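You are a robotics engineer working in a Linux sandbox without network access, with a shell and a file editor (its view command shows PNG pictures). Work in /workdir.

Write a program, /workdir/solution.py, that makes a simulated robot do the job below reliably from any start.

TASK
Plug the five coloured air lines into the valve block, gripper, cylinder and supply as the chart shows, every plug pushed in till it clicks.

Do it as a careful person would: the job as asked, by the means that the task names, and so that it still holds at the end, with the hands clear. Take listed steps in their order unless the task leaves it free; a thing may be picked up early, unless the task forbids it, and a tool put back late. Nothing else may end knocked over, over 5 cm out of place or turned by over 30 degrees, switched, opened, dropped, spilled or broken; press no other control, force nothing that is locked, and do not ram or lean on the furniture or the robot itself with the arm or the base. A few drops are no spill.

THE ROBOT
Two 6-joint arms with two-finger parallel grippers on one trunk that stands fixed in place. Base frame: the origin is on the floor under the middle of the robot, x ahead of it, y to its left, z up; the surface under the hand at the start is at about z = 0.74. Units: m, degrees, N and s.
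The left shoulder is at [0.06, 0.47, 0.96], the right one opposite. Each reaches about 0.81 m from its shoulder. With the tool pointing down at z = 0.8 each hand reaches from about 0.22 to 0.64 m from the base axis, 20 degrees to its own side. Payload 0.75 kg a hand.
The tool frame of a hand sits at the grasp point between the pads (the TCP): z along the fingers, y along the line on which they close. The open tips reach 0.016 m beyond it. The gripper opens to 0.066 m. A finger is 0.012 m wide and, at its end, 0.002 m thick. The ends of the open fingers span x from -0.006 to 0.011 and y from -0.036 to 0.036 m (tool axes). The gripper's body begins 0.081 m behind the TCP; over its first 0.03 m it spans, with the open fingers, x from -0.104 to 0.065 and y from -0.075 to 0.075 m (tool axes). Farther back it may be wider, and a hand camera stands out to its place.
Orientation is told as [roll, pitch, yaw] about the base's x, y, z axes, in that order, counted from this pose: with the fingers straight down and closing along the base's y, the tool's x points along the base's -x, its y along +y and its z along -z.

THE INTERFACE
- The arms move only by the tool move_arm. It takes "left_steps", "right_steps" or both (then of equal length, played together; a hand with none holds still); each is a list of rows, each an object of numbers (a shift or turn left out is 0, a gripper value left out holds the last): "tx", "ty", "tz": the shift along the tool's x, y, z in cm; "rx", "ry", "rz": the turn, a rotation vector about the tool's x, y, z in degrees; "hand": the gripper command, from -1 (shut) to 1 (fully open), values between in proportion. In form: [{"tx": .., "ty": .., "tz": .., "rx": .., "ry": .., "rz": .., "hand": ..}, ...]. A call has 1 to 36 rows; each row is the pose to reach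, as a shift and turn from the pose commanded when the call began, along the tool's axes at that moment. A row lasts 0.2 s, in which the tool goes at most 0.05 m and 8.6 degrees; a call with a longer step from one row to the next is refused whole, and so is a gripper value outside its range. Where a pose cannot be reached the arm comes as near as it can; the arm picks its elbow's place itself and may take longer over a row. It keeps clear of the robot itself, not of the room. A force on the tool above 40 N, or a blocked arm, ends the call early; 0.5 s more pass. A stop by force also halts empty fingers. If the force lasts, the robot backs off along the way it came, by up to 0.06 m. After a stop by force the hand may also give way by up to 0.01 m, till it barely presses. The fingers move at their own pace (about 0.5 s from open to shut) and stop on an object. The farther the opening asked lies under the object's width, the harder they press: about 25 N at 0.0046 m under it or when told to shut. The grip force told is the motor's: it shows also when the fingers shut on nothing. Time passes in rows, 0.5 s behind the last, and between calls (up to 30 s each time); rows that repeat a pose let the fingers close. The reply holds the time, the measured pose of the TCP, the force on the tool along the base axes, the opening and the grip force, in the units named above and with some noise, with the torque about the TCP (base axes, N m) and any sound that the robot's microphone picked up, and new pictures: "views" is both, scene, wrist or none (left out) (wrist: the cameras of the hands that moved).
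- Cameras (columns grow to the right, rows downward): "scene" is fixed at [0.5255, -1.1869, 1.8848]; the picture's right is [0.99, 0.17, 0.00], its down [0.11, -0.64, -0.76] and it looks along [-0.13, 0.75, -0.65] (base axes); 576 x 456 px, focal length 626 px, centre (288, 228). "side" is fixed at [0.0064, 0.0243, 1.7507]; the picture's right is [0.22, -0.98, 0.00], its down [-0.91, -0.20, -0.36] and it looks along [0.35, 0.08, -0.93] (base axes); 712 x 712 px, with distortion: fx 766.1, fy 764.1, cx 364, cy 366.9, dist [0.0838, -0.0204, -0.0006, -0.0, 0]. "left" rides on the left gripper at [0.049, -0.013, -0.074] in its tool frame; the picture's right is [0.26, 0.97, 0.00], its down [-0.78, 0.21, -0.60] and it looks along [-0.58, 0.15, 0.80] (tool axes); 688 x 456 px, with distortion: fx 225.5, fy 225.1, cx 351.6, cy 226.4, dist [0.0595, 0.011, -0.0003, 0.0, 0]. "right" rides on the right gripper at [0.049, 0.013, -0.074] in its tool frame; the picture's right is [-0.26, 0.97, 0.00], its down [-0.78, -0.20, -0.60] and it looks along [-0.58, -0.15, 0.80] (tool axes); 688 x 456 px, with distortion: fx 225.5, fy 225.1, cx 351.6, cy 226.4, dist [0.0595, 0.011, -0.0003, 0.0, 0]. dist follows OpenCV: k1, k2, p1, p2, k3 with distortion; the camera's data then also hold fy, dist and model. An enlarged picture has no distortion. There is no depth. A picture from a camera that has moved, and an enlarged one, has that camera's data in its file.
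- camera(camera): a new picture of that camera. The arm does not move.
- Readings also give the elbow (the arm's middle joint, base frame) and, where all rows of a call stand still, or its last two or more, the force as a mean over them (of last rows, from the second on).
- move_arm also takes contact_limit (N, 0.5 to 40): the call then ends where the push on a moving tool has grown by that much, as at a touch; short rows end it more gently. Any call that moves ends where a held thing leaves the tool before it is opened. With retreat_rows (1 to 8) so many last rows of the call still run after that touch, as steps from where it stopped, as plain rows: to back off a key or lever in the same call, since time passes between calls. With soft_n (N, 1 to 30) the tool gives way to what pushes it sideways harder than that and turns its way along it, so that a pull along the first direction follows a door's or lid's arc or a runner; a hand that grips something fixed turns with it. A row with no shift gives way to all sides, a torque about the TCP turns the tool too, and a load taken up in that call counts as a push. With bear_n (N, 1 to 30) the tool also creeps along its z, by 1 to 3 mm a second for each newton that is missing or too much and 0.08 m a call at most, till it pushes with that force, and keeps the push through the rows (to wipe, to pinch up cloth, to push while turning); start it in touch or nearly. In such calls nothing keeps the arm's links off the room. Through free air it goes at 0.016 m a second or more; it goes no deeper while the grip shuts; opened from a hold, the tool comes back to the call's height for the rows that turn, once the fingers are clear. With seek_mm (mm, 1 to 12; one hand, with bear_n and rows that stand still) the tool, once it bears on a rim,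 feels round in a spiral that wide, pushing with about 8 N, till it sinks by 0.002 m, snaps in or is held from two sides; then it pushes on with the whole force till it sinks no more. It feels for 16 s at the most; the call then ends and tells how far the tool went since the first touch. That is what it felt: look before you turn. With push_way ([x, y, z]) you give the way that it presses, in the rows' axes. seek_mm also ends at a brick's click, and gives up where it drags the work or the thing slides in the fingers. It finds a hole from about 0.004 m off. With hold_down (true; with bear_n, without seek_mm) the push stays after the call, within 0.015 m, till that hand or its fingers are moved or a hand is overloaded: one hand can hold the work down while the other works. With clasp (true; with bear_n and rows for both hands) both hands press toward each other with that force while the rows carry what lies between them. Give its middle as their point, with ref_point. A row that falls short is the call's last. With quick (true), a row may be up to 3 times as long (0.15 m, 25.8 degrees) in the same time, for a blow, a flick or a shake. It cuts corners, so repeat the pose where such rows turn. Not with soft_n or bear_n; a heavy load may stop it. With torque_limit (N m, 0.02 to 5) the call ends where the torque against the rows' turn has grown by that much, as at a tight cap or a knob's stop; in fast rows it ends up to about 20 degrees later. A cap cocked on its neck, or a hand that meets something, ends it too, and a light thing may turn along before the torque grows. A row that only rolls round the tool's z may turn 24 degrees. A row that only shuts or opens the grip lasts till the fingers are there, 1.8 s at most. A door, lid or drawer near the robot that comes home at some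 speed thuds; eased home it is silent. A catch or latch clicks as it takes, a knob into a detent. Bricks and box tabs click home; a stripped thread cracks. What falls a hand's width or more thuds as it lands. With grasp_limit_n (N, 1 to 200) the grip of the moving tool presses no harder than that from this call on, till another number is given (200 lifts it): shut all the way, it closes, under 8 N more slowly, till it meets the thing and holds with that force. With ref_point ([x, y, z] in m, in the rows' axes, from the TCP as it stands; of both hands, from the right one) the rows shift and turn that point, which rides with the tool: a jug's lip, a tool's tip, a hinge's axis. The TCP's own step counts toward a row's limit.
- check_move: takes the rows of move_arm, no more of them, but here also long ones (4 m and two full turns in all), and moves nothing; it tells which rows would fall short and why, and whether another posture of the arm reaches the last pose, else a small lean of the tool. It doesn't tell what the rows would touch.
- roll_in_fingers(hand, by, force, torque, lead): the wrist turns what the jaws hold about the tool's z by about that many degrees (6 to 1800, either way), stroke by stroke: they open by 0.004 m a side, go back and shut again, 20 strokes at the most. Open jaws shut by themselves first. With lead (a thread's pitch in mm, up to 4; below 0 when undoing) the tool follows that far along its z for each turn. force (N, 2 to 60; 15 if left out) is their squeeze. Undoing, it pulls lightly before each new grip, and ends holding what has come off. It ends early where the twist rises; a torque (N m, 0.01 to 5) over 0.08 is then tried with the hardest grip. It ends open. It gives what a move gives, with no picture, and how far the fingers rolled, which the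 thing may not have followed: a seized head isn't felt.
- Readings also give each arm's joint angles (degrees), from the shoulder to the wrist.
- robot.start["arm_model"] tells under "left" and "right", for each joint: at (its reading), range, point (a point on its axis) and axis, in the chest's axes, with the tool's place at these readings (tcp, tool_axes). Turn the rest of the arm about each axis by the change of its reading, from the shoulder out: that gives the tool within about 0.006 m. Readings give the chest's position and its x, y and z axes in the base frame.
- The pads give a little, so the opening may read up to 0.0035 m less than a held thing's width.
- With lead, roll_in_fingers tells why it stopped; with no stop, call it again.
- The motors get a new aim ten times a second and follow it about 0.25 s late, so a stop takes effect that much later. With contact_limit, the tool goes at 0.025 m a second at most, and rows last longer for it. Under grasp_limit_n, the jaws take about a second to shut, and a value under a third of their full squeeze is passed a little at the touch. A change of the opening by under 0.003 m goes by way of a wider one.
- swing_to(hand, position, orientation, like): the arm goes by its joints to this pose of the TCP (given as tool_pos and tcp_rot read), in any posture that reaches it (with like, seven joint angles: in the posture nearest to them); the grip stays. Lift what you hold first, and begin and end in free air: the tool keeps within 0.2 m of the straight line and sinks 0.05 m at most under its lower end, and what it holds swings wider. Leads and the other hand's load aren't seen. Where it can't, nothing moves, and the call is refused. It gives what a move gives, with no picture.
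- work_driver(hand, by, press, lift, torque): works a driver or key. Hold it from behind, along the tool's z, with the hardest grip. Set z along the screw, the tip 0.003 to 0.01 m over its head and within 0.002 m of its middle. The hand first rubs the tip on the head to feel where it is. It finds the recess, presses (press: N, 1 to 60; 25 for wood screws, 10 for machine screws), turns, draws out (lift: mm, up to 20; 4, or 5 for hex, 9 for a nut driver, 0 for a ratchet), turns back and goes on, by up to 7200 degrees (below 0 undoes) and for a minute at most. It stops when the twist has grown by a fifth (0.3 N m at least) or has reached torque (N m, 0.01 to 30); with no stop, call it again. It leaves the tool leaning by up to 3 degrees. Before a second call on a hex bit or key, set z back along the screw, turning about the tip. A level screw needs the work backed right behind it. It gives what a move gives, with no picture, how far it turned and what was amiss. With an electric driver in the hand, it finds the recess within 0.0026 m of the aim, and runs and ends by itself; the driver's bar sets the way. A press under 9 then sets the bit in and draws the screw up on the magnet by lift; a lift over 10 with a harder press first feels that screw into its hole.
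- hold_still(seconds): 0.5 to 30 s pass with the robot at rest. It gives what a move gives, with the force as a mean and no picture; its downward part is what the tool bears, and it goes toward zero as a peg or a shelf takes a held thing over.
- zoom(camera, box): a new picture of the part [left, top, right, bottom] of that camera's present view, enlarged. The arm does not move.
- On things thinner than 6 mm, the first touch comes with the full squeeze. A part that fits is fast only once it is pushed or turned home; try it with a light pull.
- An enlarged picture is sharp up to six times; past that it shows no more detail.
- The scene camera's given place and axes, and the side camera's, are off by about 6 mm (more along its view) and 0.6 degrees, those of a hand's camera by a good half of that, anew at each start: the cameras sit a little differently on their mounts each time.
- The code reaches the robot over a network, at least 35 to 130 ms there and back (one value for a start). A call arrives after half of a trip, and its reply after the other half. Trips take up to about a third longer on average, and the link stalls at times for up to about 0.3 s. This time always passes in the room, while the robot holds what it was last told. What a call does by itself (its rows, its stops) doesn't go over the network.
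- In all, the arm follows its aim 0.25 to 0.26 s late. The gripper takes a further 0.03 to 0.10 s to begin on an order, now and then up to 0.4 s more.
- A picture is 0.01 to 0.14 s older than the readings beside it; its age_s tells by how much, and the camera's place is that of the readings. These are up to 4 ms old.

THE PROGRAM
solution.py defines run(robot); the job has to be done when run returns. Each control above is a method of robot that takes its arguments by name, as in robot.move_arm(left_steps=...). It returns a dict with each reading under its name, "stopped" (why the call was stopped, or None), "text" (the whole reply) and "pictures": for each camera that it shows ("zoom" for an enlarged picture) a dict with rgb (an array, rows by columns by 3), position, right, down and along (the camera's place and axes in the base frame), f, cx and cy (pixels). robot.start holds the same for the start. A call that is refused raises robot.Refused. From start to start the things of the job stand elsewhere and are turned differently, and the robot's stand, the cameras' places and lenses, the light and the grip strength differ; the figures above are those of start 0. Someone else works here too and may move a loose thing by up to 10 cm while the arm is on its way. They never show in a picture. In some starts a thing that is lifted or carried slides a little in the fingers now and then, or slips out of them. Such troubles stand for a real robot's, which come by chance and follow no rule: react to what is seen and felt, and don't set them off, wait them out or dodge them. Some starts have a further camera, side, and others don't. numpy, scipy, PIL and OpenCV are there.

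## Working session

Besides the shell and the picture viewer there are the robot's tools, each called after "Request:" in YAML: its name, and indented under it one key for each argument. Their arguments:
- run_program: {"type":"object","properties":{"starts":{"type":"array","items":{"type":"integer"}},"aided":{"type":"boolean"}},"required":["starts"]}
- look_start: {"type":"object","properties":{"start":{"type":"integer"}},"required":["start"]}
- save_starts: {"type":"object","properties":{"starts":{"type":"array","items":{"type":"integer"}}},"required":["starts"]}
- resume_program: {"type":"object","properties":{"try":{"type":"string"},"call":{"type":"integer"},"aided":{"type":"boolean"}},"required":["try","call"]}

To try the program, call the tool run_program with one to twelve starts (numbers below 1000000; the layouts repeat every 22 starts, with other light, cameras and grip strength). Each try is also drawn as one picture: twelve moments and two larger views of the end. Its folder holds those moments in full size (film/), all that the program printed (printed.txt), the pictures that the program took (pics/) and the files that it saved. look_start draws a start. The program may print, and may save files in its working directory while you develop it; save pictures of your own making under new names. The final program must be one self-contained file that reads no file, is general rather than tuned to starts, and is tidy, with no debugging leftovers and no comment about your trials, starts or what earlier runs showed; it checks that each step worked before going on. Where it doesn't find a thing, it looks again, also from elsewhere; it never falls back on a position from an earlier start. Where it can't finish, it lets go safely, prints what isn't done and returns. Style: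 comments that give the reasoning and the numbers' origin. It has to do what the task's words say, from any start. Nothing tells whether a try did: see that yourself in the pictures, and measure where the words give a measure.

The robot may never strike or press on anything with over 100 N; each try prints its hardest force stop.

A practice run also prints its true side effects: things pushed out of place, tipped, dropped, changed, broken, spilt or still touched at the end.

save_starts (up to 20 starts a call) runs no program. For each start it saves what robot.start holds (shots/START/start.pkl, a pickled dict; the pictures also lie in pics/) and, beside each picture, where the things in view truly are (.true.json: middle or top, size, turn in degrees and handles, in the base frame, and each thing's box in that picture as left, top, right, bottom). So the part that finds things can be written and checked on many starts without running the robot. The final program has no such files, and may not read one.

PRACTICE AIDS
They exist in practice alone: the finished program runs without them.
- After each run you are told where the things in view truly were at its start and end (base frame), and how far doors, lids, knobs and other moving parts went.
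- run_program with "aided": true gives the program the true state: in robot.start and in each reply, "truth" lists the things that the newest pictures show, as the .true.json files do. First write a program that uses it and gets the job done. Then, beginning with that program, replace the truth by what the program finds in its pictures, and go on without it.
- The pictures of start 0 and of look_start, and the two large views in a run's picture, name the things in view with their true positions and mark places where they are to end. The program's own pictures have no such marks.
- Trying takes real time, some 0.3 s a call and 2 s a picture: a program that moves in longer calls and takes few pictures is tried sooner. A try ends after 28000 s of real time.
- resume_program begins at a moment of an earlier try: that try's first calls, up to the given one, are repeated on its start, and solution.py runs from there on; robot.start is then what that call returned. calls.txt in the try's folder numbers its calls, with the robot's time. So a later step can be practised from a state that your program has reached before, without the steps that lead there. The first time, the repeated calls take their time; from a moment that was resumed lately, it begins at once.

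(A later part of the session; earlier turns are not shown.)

```bash
cd /workdir && cat src/60_plan.py
```

```text
# ---- Choosing a move -------------------------------------------------------------------------------

HOVER = 0.045       # how far over a grasp the hand takes a last look
LET_GO = 0.024      # the opening that frees a plug
STAND_OFF = np.array([-0.075, 0, 0.028])    # from the mouth to where a plug is carried, over the other hoses
NOTHING = np.zeros((0, 4))    # as clutter
RISKY = 25          # the cost of a move that may pull out a plug; an easy one costs 1 to 5


class Grasp:
    """A way to take a lying plug, by a point so far along its axis, or else a hose. The plain one
    is at the middle of the plug's body, with 4 mm to spare on each side."""

    def __init__(self, arm, state, tilt, lean=0.0, width=0.022, along=-0.003, hose=False):
        self.arm, self.state, self.hose = arm, state, hose
        self.tilt, self.lean, self.width, self.along = tilt, lean, width, along

    def depth(self):
        """How far the tips go past the axis: till the shut fingers' lowest corner meets the table.
        For a hose they bear on it."""
        floor, half = (-0.001, 0.003) if self.hose else (0, 0.008)
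        up = np.abs(attitude(0, self.tilt, self.lean)[2])
        return min((self.state[2] - TABLE - floor - 0.0013 - up[:2] @ [0.0078, half]) / up[2], 0.006)

    def pose(self, state=None):
        state = self.state if state is None else state
        R = attitude(state[3], self.tilt, self.lean)
        return state[:3] + self.along * plug_axes(state)[:, 0] + self.depth() * R[:, 2] - R @ TIP, R

    def hold(self):
        p, R = self.pose()
        return Hold(self.arm, np.array([*(self.state[:3] - p) @ R @ DOWN, 0, self.tilt, 0]))

    def reachable(self, state=None):
        p, R = self.pose(state)
        return self.arm.reaches(p, R) and self.arm.reaches(p - HOVER * R[:, 2], R)

    def winds(self, state):
        """Whether the wrist's stops make the hand turn to this state the long way round,
        which would wind the hose about the fingers."""
        path = np.linspace(self.arm.joints_for(*self.pose()), self.arm.joints_for(*self.pose(state)), 6)
        headings = np.unwrap([math.atan2(*self.arm.chain.forward(joints)[1][1::-1, 1]) for joints in path])
        return abs(headings[-1] - headings[0]) > math.radians(200)

    def clearance(self, room, state=None):
        p, R = self.pose(state)
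        return min(room.clearance(self.arm, p - back * R[:, 2], R, self.width) for back in (0, 0.02, HOVER))

    def gap(self, balls):
        """How far these balls are from the wedge that the open fingers take up and close over."""
        p, R = self.pose()
        x, y, z = ((balls[:, :3] - p) @ R - TIP).T
        up = np.maximum(-z, 0)
        outside = np.maximum(np.maximum(x - 0.17 * up, -x - 0.37 * up) - 0.005, np.abs(y) - self.width / 2 - 0.0012 - 0.5 * up)
        return (np.maximum(outside, z) - balls[:, 3]).min(initial=1)

    def strain(self):
        """The cost of an awkward posture."""
        return ramp(self.arm.chain.stretch(*self.pose()), 0.93, 0.985) + (self.lean / 0.35) ** 2


class Hold:
    """How a plug sits in a hand: its state in the axes that the hand has at attitude(0)."""

    def __init__(self, arm, state):
        self.arm, self.state, self.view = arm, state, None

    def pose(self, middle, yaw, lean):
        """The tool's pose that holds the plug level there."""
        axes = rz(yaw) @ rx(lean) @ plug_axes(self.state * [1, 1, 1, 1, 1, 0]).T
        return middle - axes @ self.state[:3], axes @ DOWN

    def parts(self, tool, state, parts=(BODY, SLEEVE)):
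        return [tool[0] + part @ (tool[1] @ DOWN).T for part in plug_parts(state, parts)]


def lean_at_port(room, hold, port):
    """The cost and the lean with which a hand can best push a held plug into a port, or None.
    It must also have room there to let go and to draw back."""
    arm, row, options = hold.arm, room.row, []
    for lean in np.radians(sorted(range(-40, 41, 4), key=abs)):
        if options and abs(lean) > min(options)[0]:
            break
        p, R = hold.pose(row.seat(port)[:3], row.yaw, lean)
        if arm.reaches(p, R) and arm.reaches(p + STAND_OFF, R) and arm.reaches(p - HOVER * R[:, 2], R):
            clearance = min(room.clearance(arm, p - back * R[:, 2], R, width)
                            for back, width in ((0, 0.013), (0, LET_GO), (0.02, LET_GO)))
            if clearance > 0.002:    # twice the hand's error
                strain = ramp(arm.chain.stretch(p, R), 0.93, 0.985)
                options.append((abs(lean) + strain + ramp(clearance, 0.006, 0.002), lean))
    return min(options, default=None)


def dragged(plug, start, goals, length):
    """The tracks of a plug whose hose is dragged, by a point so far behind it, straight to each
    goal. Drawn, it trails. Pushed, the hose bows by 20 mm and then shoves it like a rod."""
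    tracks, shortest = [np.tile(plug, (len(goals), 1))], np.linalg.norm(plug - start) - 0.02
    for hands in np.linspace(start, goals, 30)[1:]:
        leash = tracks[-1] - hands
        tracks.append(hands + unit(leash) * np.linalg.norm(leash, axis=1, keepdims=True).clip(shortest, length))
    return np.array(tracks)


class Planner:
    """Chooses the next move for a scene: an end, a grasp, and a port or a place to lay it.

    Choices are weighed by costs on one scale: about 1 for an awkward posture, 3 to 8 for what will
    take a further move to put right, and RISKY or more for what may pull a plug or drop a line."""

    def __init__(self, scene, arms, failures, moves, nudge):
        self.scene, self.room, self.arms = scene, scene.room, arms
        self.nudge = nudge                             # how far the fingers may push other hoses aside
        self.failures, self.moves = failures, moves    # (colour, place) of failed grasps; moves made per colour
        self.loose = sorted((end for ends in scene.ends.values() for end in ends if not end.port),
                            key=lambda end: (not end.overhangs, self.back(end.place)))
        self.fast = [colour for colour, ports in LINES.items() if self.room.seated.issuperset(ports)]    # finished lines
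        self.port_costs = {}

    def choose(self):
        """First, ends are fetched into the open that could only get worse off: one that hangs over
        the edge would run off the table, and one that is too near the units to be taken would be
        walled in by the plugs in their ports. Then the lines are taken in turn."""
        urgent = (end for end in self.loose if end.overhangs or self.cramped(end) and not self.direct(end, NOTHING))
        move = self.first_shift(urgent)
        if move:
            return move
        lines = []
        for colour in dict.fromkeys(end.colour for end in self.loose):
            ways = [(self.direct(end, self.scene.clutter(LINES, end)), end) for end in self.loose if end.colour == colour]
            lines.append(sorted(ways, key=lambda pair: self.rank(*pair)))
        for ways in sorted(lines, key=self.line_cost):
            way, end = ways[0]
            if way:
                port = self.port_for(end)
                return self.first_shift(self.due_before(end, port)) or (end, way[1], port)
            move = self.first_shift((end for _, end in ways), math.inf)
            if move:
                return move
        return self.first_shift(self.loose, math.inf, math.inf)

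    def line_cost(self, ways):
        """Which line goes first, by its loose ends and their direct ways to a port: the lowest.

        Each new loop covers more of the table, so a line is finished before the next is begun, and
        those nearest the units go first. A plug left under a loop of the row's other half must be
        drawn out again; with the three lines of the left half first, that leaves only two such."""
        ends = [end for _, end in ways]
        colour = ends[0].colour
        inland = min(self.scene.inland[self.scene.cell(end.tail)] for end in ends)
        return (sum(self.trouble(*pair) for pair in ways)
                - 35 * (len(ends) == 1) + 30 * min(self.back(end.tail) for end in ends) + 18 * (colour in RIGHT_LINES)
                + 4 * sum(self.cramped(end, LINES[colour]) for end in self.loose if end not in ends)
                + 4 * sum(colour == failed for failed, _ in self.failures) ** 2
                - 30 * ramp(inland, 0.025, 0.015))    # about to fall

    def due_before(self, end, port):
        """The ends to shift before a plug goes into a port: itself, if it lies under a finished
        loop, and those that it would leave cramped."""
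        return [other for other in self.loose if (self.pinned(end, self.fast) if other is end else
                                                  self.cramped(other, PORTS if other is end.other else [port]))]

    def rank(self, way, end):
        """Which end of a line goes first: the lower. One that must be drawn out from under a loop
        goes last, as the other end is then held and can't be shoved off the table."""
        if not way:
            return math.inf
        return way[0] + 10 * self.slack(end) - 3 * self.cramped(end) + 20 * bool(self.pinned(end, self.fast))

    def trouble(self, way, end):
        """How much a plug speaks against taking its line now. It should wait for loose lines that
        are in its way. Under a finished loop or out of reach, waiting does it no good."""
        if self.pinned(end, set(LINES).difference(self.fast)) or not way and self.direct(end, self.scene.clutter(self.fast)):
            return 8
        return 0 if self.pinned(end, self.fast) else way[0] if way else 2

    def first_shift(self, ends, patience=6, limit=RISKY):
        """A move that shifts one of these ends, unless its line has had so many moves already."""
        for end in ends:
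            shift = self.moves[end.colour] < patience and self.shift(end, limit)
            if shift:
                return end, *shift
        return None

    def back(self, points):
        """How far these points are before the mouths."""
        return (self.room.row.origin[:2] - points[..., :2]) @ self.room.row.axes[:2, 0]

    def cramped(self, end, ports=PORTS):
        """Whether a plug in one of these ports, which stands out 36 mm, would leave the fingers no
        room round a loose one. That is of no account if it must be drawn out by its hose anyway."""
        near = any(abs(self.room.row.mouth(port)[1] - end.place[1]) < 0.055 for port in ports)
        return near and self.back(end.place) < 0.075 and not self.pinned(end, self.fast)

    def pinned(self, end, colours):
        """How far behind a plug's middle the last of these lines lies over it that must not be hooked, or 0.
        Within 60 mm it would ride up on the fingers. A finished loop of the row's other half
        would be drawn across, and taut, if the plug were carried over it."""
        if end.state is None:
            return 0
        behind = np.arange(0.001, 0.3, 0.002)
        track = np.column_stack([np.interp(behind, np.append(0, 0.024 + 0.005 * np.arange(len(end.hose))), axis)
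                                 for axis in np.vstack([end.state[:3], end.hose]).T])
        aside = np.abs(track[:, 1] - self.room.row.mouth(self.port_for(end))[1])
        across = [colour for colour in self.fast if (colour in RIGHT_LINES) != (end.colour in RIGHT_LINES)]
        hooked = [self.scene.lies_over(colour, end.colour, track)
                  & ((behind < 0.06) | (aside < aside[0]) & (colour in across)) for colour in colours if colour != end.colour]
        return max((behind[where].max(initial=0) for where in hooked), default=0)

    def port_for(self, end):
        """The free port of its line; of two, the left plug gets the left one, so the hose makes no loop."""
        free = [port for port in LINES[end.colour] if port != end.other.port]
        return free[0] if end.tail[1] > end.other.tail[1] else free[-1]

    def slack(self, end):
        """How much nearer to the other end a plug gets in its port. Drawn, that end just trails,
        but a hose that is pushed shoves it anywhere, so the plug that makes less slack goes first."""
        span = lambda point: np.linalg.norm(point[:2] - end.other.tail)
        return max(span(end.tail) - span(self.room.row.mouth(self.port_for(end))), 0)

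    def port_cost(self, grasp, port):
        """What it costs to take a plug so held into a port, even if its hose pitches it by 5 degrees
        in the fingers; infinite if that can't be done."""
        key = grasp.arm, grasp.tilt, grasp.along, port
        if key not in self.port_costs:
            holds = [Grasp(grasp.arm, grasp.state, tilt, along=grasp.along).hold() for tilt in grasp.tilt + np.radians([-5, 5])]
            self.port_costs[key] = np.mean([(lean_at_port(self.room, hold, port) or [math.inf])[0] for hold in holds])
        return self.port_costs[key]

    def failed_at(self, colour, point):
        return sum(colour == failed and np.linalg.norm(place[:2] - point[:2]) < 0.015 for failed, place in self.failures)

    def plug_grasps(self, end, clutter):
        """The ways to get the fingers round a lying plug and nothing else, each with its cost.
        At a tilt of 20 degrees the hand clears the units, and the port shows between the fingers."""
        if end.state is None or self.failed_at(end.colour, end.state) >= 2:
            return
        clutter = clutter[np.linalg.norm(clutter[:, :2] - end.state[:2], axis=1) < 0.07]
        tilts, leans = np.radians([20, 12, 28, 36]), np.radians([0, 10, -10, 20, -20, 28, -28])
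        for arm, tilt, lean in itertools.product(self.arms, tilts, leans):
            plain = Grasp(arm, end.state, tilt, lean)
            if plain.reachable():
                cost = plain.strain() + ((tilt - 0.35) / 0.28) ** 2
                for width, along in itertools.product((0.022, 0.018), (-0.003, -0.007, 0.001)):
                    grasp = Grasp(arm, end.state, tilt, lean, width, along)
                    gap = grasp.gap(clutter) + self.nudge
                    if gap > -0.001 and grasp.depth() > (0.0015 if along < -0.005 else -0.0015):
                        yield cost + 0.8 * (width < 0.02) + 120 * abs(along + 0.003) + 4 * ramp(gap, 0.004, -0.001), grasp

    def hose_grasps(self, end, k):
        """Likewise for the k-th point of an end's hose."""
        point, toward = end.hose[k], end.hose[k - 2] - end.hose[k + 2]
        if point[2] > HOSE_Z + 0.001 or self.failed_at(end.colour, point):
            return
        clutter = self.scene.clutter(LINES)
        own = np.linalg.norm(clutter[:, None, :3] - end.hose[max(k - 6, 0):k + 7], axis=2).min(1) < 1e-6
        clutter = clutter[~own & (np.linalg.norm(clutter[:, :2] - point[:2], axis=1) < 0.07)]
        yaws = math.atan2(toward[1], toward[0]) + np.array([0, math.pi])
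        for arm, yaw, tilt, lean in itertools.product(self.arms, yaws, np.radians([5, 20]), np.radians([0, 12, -12, 22, -22])):
            grasp = Grasp(arm, np.array([*point, yaw, 0, 0]), tilt, lean, width=0.014, along=0.0, hose=True)
            gap = grasp.gap(clutter) + self.nudge
            if gap > 0.001 and grasp.reachable():
                yield grasp.strain() + 2 * tilt + 3 * ramp(gap, 0.007, 0.001), grasp

    def cheapest(self, options):
        """Of (cost, grasp) pairs the cheapest that keeps clear of the units, or None."""
        best = None
        for cost, grasp in sorted(options, key=lambda option: option[0]):
            if cost >= (best[0] if best else math.inf):
                break
            clearance = grasp.clearance(self.room)
            cost += 3 * ramp(clearance, 0.008, 0.002)
            if clearance > 0.002 and not (best and cost >= best[0]):
                best = cost, grasp
        return best

    def direct(self, end, clutter):
        """The cost and the grasp that best take a plug from where it lies into its port, or None."""
        port = self.port_for(end)
        return self.cheapest((cost + self.port_cost(grasp, port), grasp) for cost, grasp in self.plug_grasps(end, clutter)
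                             if not grasp.winds(self.room.row.seat(port)))

    def handy(self, state, port):
        """Whether a plug that lay free there could be taken to the port with ease."""
        grasps = [Grasp(arm, state, tilt) for arm in self.arms for tilt in np.radians([20, 28, 36])]
        return any(self.port_cost(grasp, port) < math.inf and grasp.reachable()
                   and grasp.arm.chain.stretch(*grasp.pose()) < 0.95 and not grasp.winds(self.room.row.seat(port))
                   for grasp in grasps)

    def shift(self, end, limit):
        """How to bring a plug that is hemmed in, hidden or out of reach into the open: a grasp on
        it or, if need be, on its hose, and the state in which that is to be laid down."""
        handles, clutter, pinned = [], self.scene.clutter(LINES, end), self.pinned(end, self.fast)
        for arm in self.arms:
            best = self.cheapest(option for option in self.plug_grasps(end, clutter) if option[1].arm is arm)
            handles += [(*best, 0.0)] if best else []
        for k in range(4, len(end.hose) - 4, 3):
            options = list(self.hose_grasps(end, k))
            for arm in self.arms:
                best = self.cheapest(option for option in options if option[1].arm is arm)
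                handles += [(best[0] + 2 + 0.1 * k, best[1], 0.024 + 0.005 * k)] if best else []
        # From under a finished loop a plug is drawn out backward; a loose line would just ride along.
        beyond, best = [handle for handle in handles if handle[2] > pinned], None
        if pinned and (beyond or self.direct(end, clutter)):
            handles = beyond
        for cost, grasp, length in sorted(handles, key=lambda handle: handle[0]):
            goal = cost < limit and self.goal_for(end, grasp, length, limit - cost)
            if goal:
                limit, best = cost + goal[0], (grasp, goal[1])
        return best

    def margin(self, points):
        """How far these points are from the table's edge and from the small parts."""
        leftmost = self.room.row.origin[1] + SMALL_PARTS - 0.01
        return np.minimum(self.scene.inland[self.scene.cell(points)], leftmost - points[..., 1])

    def upset(self, end, hands, plugs):
        """The cost of what a drag does to the other lines, for these tracks of the hand and the plug.
        A loose line rides along on the hose or is ploughed up by the plug. If the hand crosses
        one that is raised or held fast, it may hook that and pull a plug out."""
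        costs = np.zeros(hands.shape[1])
        for colour, ends in self.scene.ends.items():
            if ends and colour != end.colour:
                balls = self.scene.clutter([colour])
                (apart, nearest), (plug_apart, _) = map(cKDTree(balls[:, :2]).query, (hands[2:], plugs[8:]))
                over, fast = self.scene.lies_over(colour, end.colour, end.hose).any(), colour in self.fast
                raised = balls[nearest, 2] > HOSE_Z + 0.008
                costs += ((apart < 0.008) * np.where(fast | raised, RISKY, 5 if over else 1)).max(0)
                if not fast:
                    costs += 3 * (plug_apart < 0.008).any(0) + 20 * over * np.linalg.norm(hands[-1] - hands[0], axis=1)
        return costs

    def goal_for(self, end, grasp, length, limit=math.inf):
        """The cost and the state to which best to move a grasp that is so far behind the plug's middle.
        The plug is to end up near by, but 40 mm from other lines and 90 mm from the units and edges."""
        scene, start = self.scene, grasp.state[:2]
        goals = itertools.product(np.arange(-0.27, -0.07, 0.015), np.arange(-0.62, 0.09, 0.015), [0])    # before the row
        goals = self.room.row.world(np.array(list(goals)))[:, :2]
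        middle, tether = end.place, HOSE - length - end.missing
        if end.overhangs:    # as if the table went on
            middle, length = middle + (end.missing + 0.024) * unit(middle - end.hose[10, :2]), length + end.missing
        others = cKDTree(np.vstack([scene.clutter(set(LINES) - {end.colour})[:, :2], end.other.tail]))
        direction = lambda way: np.arctan2(way[..., 1], way[..., 0])
        if grasp.hose:
            tracks, pinned = dragged(middle, start, goals, length), self.pinned(end, self.fast)
            plugs = tracks[-1]
            yaws = direction(plugs - goals)
            turns = wrap(yaws - direction(middle - start))
            costs = np.abs(turns) + self.upset(end, np.linspace(start, goals, 30), tracks)
            if pinned:
                costs += 100 * np.maximum(pinned + 0.04 - np.linalg.norm(plugs - middle, axis=1), 0)
        else:
            # Laid down pointing away from its other end, it won't be swung about by its hose.
            turns = np.repeat(np.radians([0, 40, -40, 80, -80]), len(goals))
            plugs = goals = np.tile(goals, (5, 1))
            yaws = grasp.state[3] + turns
            costs = np.abs(wrap(yaws - direction(goals - end.other.tail)))
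        if not end.other.port:
            # That end must not be shoved off the table or up to the units. A hose that is pushed
            # may swivel, but a short piece of it is stiff and may just as well keep its heading.
            before, swivelled = end.other.place, dragged(end.other.place, start, goals, tether + 0.048)[-1]
            after = np.array([swivelled, swivelled + ramp(tether, 0.4, 0.25) * (before + goals - start - swivelled)])
            costs += 12 * np.linalg.norm(swivelled - before, axis=1)
            costs += 100 * ramp(self.margin(after).min(0) - min(self.margin(before), 0.045), 0, -0.03)
            costs += 15 * ramp(self.back(swivelled) - min(self.back(before), 0.06), 0, -0.04)
        space, back = others.query(plugs)[0], self.back(plugs)
        inland = np.minimum(self.margin(plugs), self.margin(goals))
        costs += 8 * ramp(space, 0.04, 0.012) + 5 * ramp(back, 0.1, 0.025) + 2 * ramp(inland, 0.09, 0.025)
        costs += 8 * np.linalg.norm(goals - start, axis=1)
        fine = (space > 0.012) & (np.linalg.norm(plugs - middle, axis=1) > 0.025) & (others.query(goals)[0] > 0.012)
        fine &= (back > min(self.back(middle) + 0.015, 0.08)) & (inland > 0.025) & (costs < limit)
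        if end.other.port:    # the hose must stay slack
            fine &= np.linalg.norm(goals - end.other.tail, axis=1) < tether - 0.03
        for k in np.flatnonzero(fine)[np.argsort(costs[fine])]:
            goal = np.array([*goals[k], grasp.state[2], grasp.state[3] + turns[k], 0, 0])
            if (grasp.reachable(goal) and self.handy(np.array([*plugs[k], LYING_Z, yaws[k], 0, 0]), self.port_for(end))
                    and not grasp.winds(goal) and grasp.clearance(self.room, goal) > 0.005):
                return costs[k], goal
        return None
```

```bash
cd /workdir && cat src/80_run.py src/05_job.py src/00_head.py
```

```text
# ---- The whole job ---------------------------------------------------------------------------------

def make_move(planner, end, grasp, goal):
    """Take a plug or hose to its goal. If that fails, it is laid down for a new grasp."""
    room, arm = planner.room, grasp.arm
    take(room, end.colour, grasp)
    try:
        if isinstance(goal, str):
            plug_in(room, end.colour, grasp, goal)
        else:
            height = 0.02 if grasp.hose else 0.045    # a hose is kept low, so that its plug trails
            arm.back_off(height)
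            lay_down(room, grasp, goal, height)
    except Failed:
        if arm.width > 0.01:
            p, R = arm.pose()
            arm.slide(p + [-0.02, 0, 0], R, may_stop=True)
            arm.slide(p + [-0.04, 0, 0.03], R, may_stop=True)
            spot = planner.goal_for(end, grasp, 0)
            lay_down(room, grasp, spot[1] if spot else grasp.state, 0.045)
        raise


def withdraw(arm):
    """Let go of whatever is in the fingers, and draw them up till they are well over all hoses."""
    if arm.width < 0.015:
        arm.relax()
        arm.grip(0.02)
    p, R = arm.pose()
    if p[2] < TABLE + 0.09:
        arm.back_off((TABLE + 0.1 - p[2]) / -R[2, 2], may_stop=True)


def all_home(room, arms):
    """Check each plug, and listen that no latch lets go while a hand is among the hoses."""
    for arm in arms:
        arm.heard = ""
    for port in PORTS:
        check_seat(room, arms, port)
    return len(room.seated) == len(PORTS) and not any("pop" in arm.heard for arm in arms)


def connect(arms, room):
    """Look at the table, make one move and look again, till all ten plugs are in and home."""
    failures, moves, blanks = [], collections.Counter(), 0
    for _ in range(50):    # ten moves plug in; the rest leave ample room for shifts and slips
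        try:
            # Where the pictures leave nothing to do, look again from a little to each side, and dare more.
            scene = Scene(survey(arms, room, (0, 0.07, -0.07, 0.03)[blanks]), room)
            room.seated = {end.port for ends in scene.ends.values() for end in ends if end.port}
            if len(room.seated) == len(PORTS):
                if all_home(room, arms):
                    return
                continue
            planner = Planner(scene, arms, failures, moves, 0.003 * blanks)
            move = planner.choose()
            blanks = 0 if move else blanks + 1
            if blanks == 4:
                print("Giving up, as no way is left to take the remaining plugs.")
                return
            if move:
                moves[move[0].colour] += 1
                failures.append((move[0].colour, move[1].state))    # it counts as failed till it has worked
                make_move(planner, *move)
                failures.pop()
        except Failed as why:
            print(f"Trying again, as {why}.")
        withdraw(room.working)
    print("Giving up, as the moves lead nowhere.")


def run(robot):
    arms, room = [Arm(robot, side) for side in ("left", "right")], Room()
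    try:
        try:
            calibrate(arms, room)
        except Failed as why:
            print(f"Trying again, as {why}.")
            calibrate(arms, room)
        connect(arms, room)
        room.make_way(None)
    except (Failed, robot.Refused) as why:
        print(f"Giving up, as {why}.")
        if room.working:
            withdraw(room.working)
    missing = [f"{colour} in {port}" for colour, ports in LINES.items() for port in ports if port not in room.seated]
    print("Not done: " + ", ".join(missing) + "." if missing else "All ten plugs have clicked in.")
# ---- The job ---------------------------------------------------------------------------------------

# The ports in the order in which they stand, and in which the chart draws them, from left to
# right, each with its distance (m) along the row from the first; measured on the units.
PORTS = {"AIR": 0.0, "OPEN": 0.0786, "CLOSE": 0.1226, "A": 0.2076, "B": 0.2496, "P": 0.2916,
         "C": 0.3336, "D": 0.3756, "PUSH": 0.4866, "PULL": 0.5466}
ALONG = np.array(list(PORTS.values()))
# The chart's five lines.
LINES = {"yellow": ("AIR", "P"), "green": ("OPEN", "B"), "blue": ("CLOSE", "A"),
         "red": ("C", "PULL"), "black": ("D", "PUSH")}
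RIGHT_LINES = ("red", "black")    # their ports make up the right half of the row
TABLE = 0.740
PORT_Z = TABLE + 0.040      # all ports are level, at this height
LYING_Z = TABLE + 0.007     # a plug is 14 mm across its flats
SEATED = -0.0135            # a seated plug's middle, from the mouth: its nipple is 9 mm deep
"""Plug the five coloured air lines into their ports, as the chart shows.

1. Each hand looks at the row of ports from several postures. That places the row, and tells how
   far the hand truly is from its readings.
2. Both hands look down on the table. In a map of it the plugs are found and the hoses traced.
3. One move is made: a plug is taken to its port and pushed in till its latch is heard, or, if it
   is hemmed in, it is first brought into the open. Then the table is looked at anew, so whatever
   has slipped, come out or been moved is simply found again.
4. When all ten are in, each is looked at closely, and pressed home if it stands out.

Lengths are in m, angles in radians and forces in N, unless they are said to be otherwise.
A pose is the tool's place p and axes R in the base frame.
"""

import collections
import copy
import functools
import itertools
import math

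import cv2
import numpy as np
from scipy import ndimage, sparse
from scipy.optimize import least_squares
from scipy.sparse.csgraph import dijkstra
from scipy.spatial import cKDTree
from scipy.spatial.transform import Rotation
```

```bash
cd /workdir && cat src/50_scene.py src/55_survey.py
```

```text
# ---- The map of the table --------------------------------------------------------------------------

CELL = 0.002        # of the map: a 5 mm hose is two to three cells wide
HOSE = 0.43         # from sleeve to sleeve
HOSE_Z = TABLE + 0.0025
JOINED = 6 * HOSE / CELL    # the most that the way along a whole hose may cost (see Tracer)
SLEEVE_END = 0.036  # how far a seated plug stands out of its port
SMALL_PARTS = 0.2   # this far left of the first port begin other parts in the lines' colours
PLUG_BALLS = (-0.019, 0.004), (-0.009, 0.007), (-0.003, 0.007), (0.004, 0.007), (0.018, 0.004)    # x, radius


def hose_height(from_port):
    """From a plug in its port a hose takes 130 mm to sink to the table."""
    raised = ramp(from_port, 0.13, 0)
    return HOSE_Z + (PORT_Z - HOSE_Z) * raised ** 2 * (3 - 2 * raised)


class End:
    """One end of a line: in a port, lying (state), or out of sight (neither)."""

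    def __init__(self, colour, tail, state=None, port=None):
        self.colour, self.tail, self.state, self.port = colour, tail[:2], state, port
        self.hose = self.other = None    # its hose from the tail on, a point every 5 mm, and the other end
        self.missing = 0.0               # how much more hose there is where it goes out of sight
        self.overhangs = False           # whether that is at the table's edge

    @property
    def place(self):
        return self.tail if self.state is None else self.state[:2]


class Tracer:
    """Follows a hose over a scene's map of its colour, as the cheapest way: a cell costs about 1
    on the hose, 8 where something else may cover it, and 33 over bare table."""

    def __init__(self, scene, colour):
        image = scene.maps[colour]
        # Blurred, the middle of a hose reads 0.6; a patch over 26 mm wide is no hose.
        strength = ndimage.gaussian_filter(image, 0.8) / 0.6 * (ndimage.uniform_filter(image, 13) < 0.6)
        cost = (1 / (0.03 + np.maximum(strength ** 2, 0.1 * scene.busy))).ravel()
        index = np.arange(cost.size).reshape(image.shape)
        steps = [(index[:-1], index[1:], 1), (index[:, :-1], index[:, 1:], 1),
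                 (index[:-1, :-1], index[1:, 1:], 1.414), (index[:-1, 1:], index[1:, :-1], 1.414)]
        a, b = (np.concatenate([step[k].ravel() for step in steps]) for k in (0, 1))
        length = np.concatenate([np.full(step[0].size, step[2]) for step in steps])
        self.graph = sparse.csr_matrix((length * (cost[a] + cost[b]) / 2, (a, b)), (cost.size,) * 2)
        self.node = lambda point: index[scene.cell(point)]
        self.points = scene.grids[colour].reshape(-1, 3)
        pieces = ndimage.label(strength > 0.55, np.ones((3, 3)))[0].ravel()
        self.seed = self.points[(pieces == np.bincount(pieces, pieces > 0).argmax()).argmax()]    # on the longest piece

    def spread(self, start, limit):
        return dijkstra(self.graph, directed=False, indices=self.node(start), limit=limit, return_predecessors=True)

    def far_end(self, start):
        """Where the hose that begins at a point is last seen: the longest way that is not too dear."""
        total, before = self.spread(start, JOINED)
        reached = np.flatnonzero(before >= 0)
        steps = np.linalg.norm(self.points[reached] - self.points[before[reached]], axis=1)
        length = dijkstra(sparse.csr_matrix((steps, (before[reached], reached)), self.graph.shape), indices=self.node(start))
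        return self.points[reached[(length[reached] / CELL - 0.2 * total[reached]).argmax()], :2]

    def joins(self, start, end):
        return self.spread(start, JOINED)[0][self.node(end)] < JOINED

    def way(self, start, end):
        """The hose between two points, a point every 5 mm."""
        before, nodes = self.spread(start, math.inf)[1], [self.node(end)]
        while before[nodes[-1]] >= 0:
            nodes.append(before[nodes[-1]])
        points = ndimage.gaussian_filter1d(self.points[nodes[::-1]], 1.5, axis=0, mode="nearest")
        walked = np.append(0, np.cumsum(np.linalg.norm(np.diff(points, axis=0), axis=1)))
        return np.column_stack([np.interp(np.arange(0, walked[-1] + 0.002, 0.005), walked, axis) for axis in points.T])


class Scene:
    """The plugs and hoses on the table, from pictures taken high above it."""

    def __init__(self, views, room):
        self.views, self.room = views, room
        self.corner = room.row.origin[:2] + [-0.42, -0.84]
        self.places = self.corner + CELL * np.stack(np.mgrid[:240, :570], -1)
        for view in views:
            clear = np.pad(view.seen * uncovered(view, room.solids(), 0.0003), 1).astype(np.uint8)
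            view.inside = ramp(cv2.distanceTransform(clear, cv2.DIST_L2, 3)[1:-1, 1:-1], 0, 40) ** 0.5
        self.images = {colour: [coloured(view, colour) for view in views] for colour in LINES}
        self.grids, self.maps, self.sources = {}, {}, {}
        for colour, images in self.images.items():
            self.grids[colour] = self.surface(room.seated.intersection(LINES[colour]))
            self.maps[colour], self.sources[colour] = self.lay(images, self.grids[colour])
        colourless, self.source = self.lay([1 - saturation(view.rgb) for view in views], self.surface([]))
        self.busy = np.maximum(np.max(list(self.maps.values()), 0), 0.5 * (self.source < 0))
        # The table is the outline of the largest bare patch; spots under 10 mm, such as the bright
        # screws of the arms' bases, don't count. What shows beyond it doesn't lie on it.
        bare = ndimage.binary_opening((self.busy < 0.4) & (colourless > 0.8), np.ones((5, 5)))
        patches = ndimage.label(ndimage.binary_dilation(bare, iterations=3))[0]
        largest = bare & (patches == np.bincount(patches.ravel(), bare.ravel()).argmax())
        table = cv2.fillConvexPoly(np.zeros(bare.shape, np.uint8), cv2.convexHull(cv2.findNonZero(largest.astype(np.uint8))), 1)
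        self.inland = ndimage.distance_transform_edt(table) * CELL
        behind, aside = np.moveaxis(room.row.local(self.surface([]))[..., :2], -1, 0)
        # The units have black plates, and the floor beside the edge is as dark.
        self.maps["black"] *= ((behind < 0) | (np.abs(aside + 0.28) > 0.33)) & (self.inland > 0.007)
        for image in self.maps.values():
            image *= (self.inland > 0.003) & (aside < SMALL_PARTS)
            image *= ~ndimage.maximum_filter(ndimage.uniform_filter(image, 25) > 0.55, 27)    # too large for a line
        self.strays = {colour: np.zeros((0, 3)) for colour in LINES}    # hose that the tracing has cut off
        self.ends = {colour: self.find_line(colour) for colour in LINES}

    def surface(self, ports):
        """Where a hose is to be expected if it comes straight out of these ports."""
        apart = np.ones(self.places.shape[:2])
        for port in ports:
            apart = np.minimum(apart, np.linalg.norm(self.places - self.room.row.mouth(port)[:2], axis=2))
        return np.dstack([self.places, hose_height(apart - SLEEVE_END)])

    def lay(self, images, grid):
        """A map, and which picture each cell is from (-1: none): the steepest, away from any border."""
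        pixels = [view.project(grid) for view in self.views]
        merits = [sample(view.inside, at) * unit(view.place - grid)[..., 2] for view, at in zip(self.views, pixels)]
        source = np.where(np.max(merits, 0) > 0.05, np.argmax(merits, 0), -1)
        return sum(sample(image, at) * (source == k) for k, (image, at) in enumerate(zip(images, pixels))), source

    def cell(self, points):
        cells = np.round((np.asarray(points)[..., :2] - self.corner) / CELL).astype(int)
        return tuple(np.moveaxis(np.clip(cells, 0, np.array(self.source.shape) - 1), -1, 0))

    def shows_in(self, colour, port):
        """Whether the colour is where the back of a seated plug would be."""
        row = self.room.row
        spots = np.array([[-back, side, 0] for back in (0.022, 0.027, 0.032) for side in (-0.002, 0, 0.002)])
        spots = row.mouth(port) + spots @ row.axes.T
        return max((sample(image, view.project(spots)) * sample(view.seen, view.project(spots))).mean()
                   for view, image in zip(self.views, self.images[colour])) > 0.5

    def find_plugs(self, colour):
        """Lying plugs of a colour, the plainest first. They are where the colour is thickest:
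        blurred over 5 mm, a hose reads under 0.4 and a plug 0.8."""
        thick = ndimage.gaussian_filter(self.maps[colour], 0.005 / CELL)
        peaks = np.argwhere((thick == ndimage.maximum_filter(thick, 9)) & (thick > 0.42) & (self.sources[colour] >= 0))
        found = []
        for cell in sorted(map(tuple, peaks), key=lambda cell: -thick[cell])[:12]:
            view, image = self.views[self.sources[colour][cell]], self.images[colour][self.sources[colour][cell]]
            middle = view.on_level(view.project(self.grids[colour][cell]), LYING_Z)
            found.append(plug_near(view, image * (view.inside > 0), middle, 0.008, np.radians(np.arange(0, 360, 15))))
        plugs = []
        for state, likeness in sorted(found, key=lambda plug: -plug[1]):
            new = all(np.linalg.norm(state[:2] - other[:2]) > 0.012 for other in plugs)
            if likeness > 0.55 and new and self.inland[self.cell(state)] > 0.004:
                plugs.append(state)
        return plugs

    def find_line(self, colour):
        """The two ends of a line, or none if it doesn't show."""
        row, tracer = self.room.row, Tracer(self, colour)
        seated = [End(colour, row.mouth(port) - (SLEEVE_END + 0.004) * row.axes[:, 0], port=port)
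                  for port in LINES[colour] if port in self.room.seated]
        ends = [end for end in seated if self.shows_in(colour, end.port)]
        if len(ends) < 2:
            lying = [End(colour, state[:3] - 0.024 * plug_axes(state)[:, 0], state) for state in self.find_plugs(colour)]
            # A stray part may have the same colour, but it has no hose.
            lying = [end for end in lying if np.linalg.norm(tracer.far_end(end.tail) - end.tail) > 0.07]
            ends, lying = (ends, lying) if ends else (lying[:1], lying[1:])
            ends += sorted(lying, key=lambda end: not tracer.joins(ends[0].tail, end.tail))
        # A plug that has clicked but doesn't show is taken to be hidden, unless it lies elsewhere.
        ends = (ends + [end for end in seated if end not in ends])[:2]
        while len(ends) < 2:
            ends.append(End(colour, tracer.far_end(ends[0].tail if ends else tracer.seed)))
        hose = tracer.way(ends[0].tail, ends[1].tail)
        if len(hose) < 30 and ends[0].state is None and not ends[0].port:    # no plug, and a third of a hose at most
            return []
        walked = 0.005 * np.arange(len(hose))
        if walked[-1] < HOSE - 0.015:
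            shown = self.grids[colour][self.maps[colour] > 0.8]
            traced = cKDTree(np.vstack([hose[:, :2], *(end.place for end in ends)]))
            self.strays[colour] = shown[traced.query(shown[:, :2])[0] > 0.016]    # a plug is within that of its middle
        # A hose that curls back lies lower than the map took it to, so its points move on along their rays.
        heights = hose_height(np.minimum(walked if ends[0].port else 1, walked[::-1] if ends[1].port else 1))
        rays = hose - np.array([view.place for view in self.views])[self.sources[colour][self.cell(hose)]]
        hose = hose + rays * ((heights - hose[:, 2]) / rays[:, 2])[:, None]
        ends[0].hose, ends[0].other, ends[1].hose, ends[1].other = hose, ends[1], hose[::-1], ends[0]
        for end in ends:
            if end.state is None and not end.port:
                end.tail, end.missing = end.hose[0, :2], max(HOSE - walked[-1], 0)
                end.overhangs = self.inland[self.cell(end.tail)] < 0.012
        return ends

    def lies_over(self, colour, own, points):
        """At which points of one line another one lies over it: it is higher there, or hides it."""
        cells = self.cell(points)
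        shown = self.maps[colour][cells]
        return (shown > 0.5) & ((self.grids[colour][cells][:, 2] > points[:, 2] + 0.004) | (shown > self.maps[own][cells]))

    def clutter(self, colours, without=None):
        """Balls (x, y, z, radius) along these lines, less one end and the start of its hose."""
        balls = [np.zeros((0, 4))]
        for ends in filter(None, map(self.ends.get, colours)):
            hose = np.vstack([without.hose[8:] if without in ends else ends[0].hose, self.strays[ends[0].colour]])
            balls.append(np.column_stack([hose, np.full(len(hose), 0.0025)]))
            for end in ends:
                if end is not without and end.state is not None:
                    balls.append([[*(end.state[:3] + x * plug_axes(end.state)[:, 0]), radius] for x, radius in PLUG_BALLS])
        return np.vstack(balls)
# ---- Looking round ---------------------------------------------------------------------------------

# Parts of a hand camera's picture (as for the left hand).
WIDE_BOX = [121, 0, 581, 215]       # all that the open fingers leave free
TABLE_BOX = [161, 0, 541, 215]
HOVER_BOX = [261, 80, 441, 210]     # round what lies 45 mm beyond the fingertips
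GRIP_BOX = [258, 140, 450, 266]     # a held plug, and the port between the fingers


def find_row(arm):
    """Look for the ports from well above, from one place after another till they show.
    Gives the picture, which bore in it is which port, and the row as it shows there."""
    for x, y, tilt in ((0.32, 0.14, 36), (0.27, 0.14, 40), (0.33, 0.24, 32),
                       (0.33, 0.06, 32), (0.36, 0.16, 42), (0.25, 0.28, 40)):
        arm.swing(np.array([x, y * arm.own, 1.04]), attitude(-arm.own * math.radians(15), math.radians(tilt)), width=OPEN)
        view = arm.look(WIDE_BOX)
        points = view.on_level(find_bores(view), PORT_Z)
        names = name_bores(points)
        if len(names) >= 7:    # with fewer, another part of the row may fit as well
            points = points[list(names.values())]
            return view, names, Row(points[:, 0].mean(), (points[:, 1] + ALONG[list(names)]).mean(), 0)
    raise Failed("the row of ports was not found")


def calibration_poses(arm, row, view):
    """Poses near the table that show three ports or more, each as unlike those before as can be."""
    view, random, poses = copy.copy(view), np.random.default_rng(0), []
    low, high = [0.07, -0.05, 0.87, -95, 0, -30], [0.24, 0.42, 0.98, 95, 40, 30]    # postures like those of the work
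    for back, y, z, yaw, tilt, lean in random.uniform(low, high, (1500, 6)):
        p, R = np.array([row.origin[0] - back, y * arm.own, z]), attitude(*np.radians([yaw, tilt, lean]))
        if arm.reaches(p, R) and arm.chain.stretch(p, R) < 0.96:
            view.place, view.axes = arm.camera(arm.joints_for(p, R))
            pixels, rays = view.project(row.mouths), row.mouths - view.place
            plain = view.holds(pixels, 40) & (sample(view.seen, pixels + [0, 25]) > 0.9)
            if (plain & (unit(rays)[:, 0] > 0.45) & (np.linalg.norm(rays, axis=1) < 0.36)).sum() >= 3:
                poses.append((p, R))
    joints = np.array([arm.joints_for(*pose) for pose in poses]) * [1, 2, 2, 1, 1, 1]
    apart = np.linalg.norm(joints - joints.mean(0), axis=1)
    for _ in poses:
        k = apart.argmax()
        apart = np.minimum(apart, np.linalg.norm(joints - joints[k], axis=1))
        yield poses[k]


def calibrate(arms, room):
    """Find the row of ports, and from it how far each hand truly is from its readings.

    The readings are some degrees off, which is centimetres at arm's length. The ports are a known
    pattern at a known height, so pictures of them from many postures tell those errors."""
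    sightings, room.row, room.working = {}, None, None
    for arm in arms:
        arm.errors = np.zeros(len(ERROR_SIZES))
        arm.swing(*arm.rest, width=OPEN)
    for arm in arms:
        room.make_way(arm)
        first, names, row = find_row(arm)
        sightings[arm] = [(first, list(names), find_bores(first)[list(names.values())])]
        room.row, miss = adjust(room.row or row, sightings)
        views, poses = [first], calibration_poses(arm, room.row, first)
        for count in (7, 4, 4):    # seven pictures place the hand to about 1 mm; more are taken if they disagree
            for pose in sorted(itertools.islice(poses, count), key=lambda pose: -arm.joints_for(*pose)[5]):
                room.travel(arm, *pose)
                view = arm.look(WIDE_BOX)
                views.append(view)
                bores = find_bores(view)
                apart = np.linalg.norm(room.row.mouths[:, None] - view.on_level(bores, PORT_Z), axis=2)
                ports = np.flatnonzero(apart.min(1, initial=1) < 0.018)    # under half their least spacing
                if len(ports):
                    sightings[arm].append((view, ports, bores[apart[ports].argmin(1)]))
                    room.row, miss = adjust(room.row, sightings)
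            fingers = find_fingers(arm, views)
            room.row, miss = adjust(room.row, sightings)
            if len(sightings[arm]) >= 7 and miss < 0.0007 and fingers > 0.6:
                break
        if len(sightings[arm]) < 4 or miss > 0.002:    # worse than that, the fingers would miss a plug
            raise Failed(f"the {arm.side} hand's pictures of the ports do not agree")


def survey(arms, room, shift=0.0):
    """Each hand looks down on its half of the table: up to the units, then at the near edge."""
    views = []
    for arm in sorted(arms, key=lambda arm: arm is not room.working):
        for back, tilt in ((0.14, 12), (0.17, -10)):
            p = room.row.world(np.array([-back, shift - ALONG[-1] / 2 + 0.2 * arm.own, 0.35]))
            R = attitude(-arm.own * math.radians(15), math.radians(tilt))    # the camera is turned so on the hand
            while arm.chain.stretch(p, R) > 0.97:
                p += 0.01 * unit(arm.chain.shoulder - p)
            room.travel(arm, p, R, OPEN)
            views.append(arm.look(TABLE_BOX))
    return views
```

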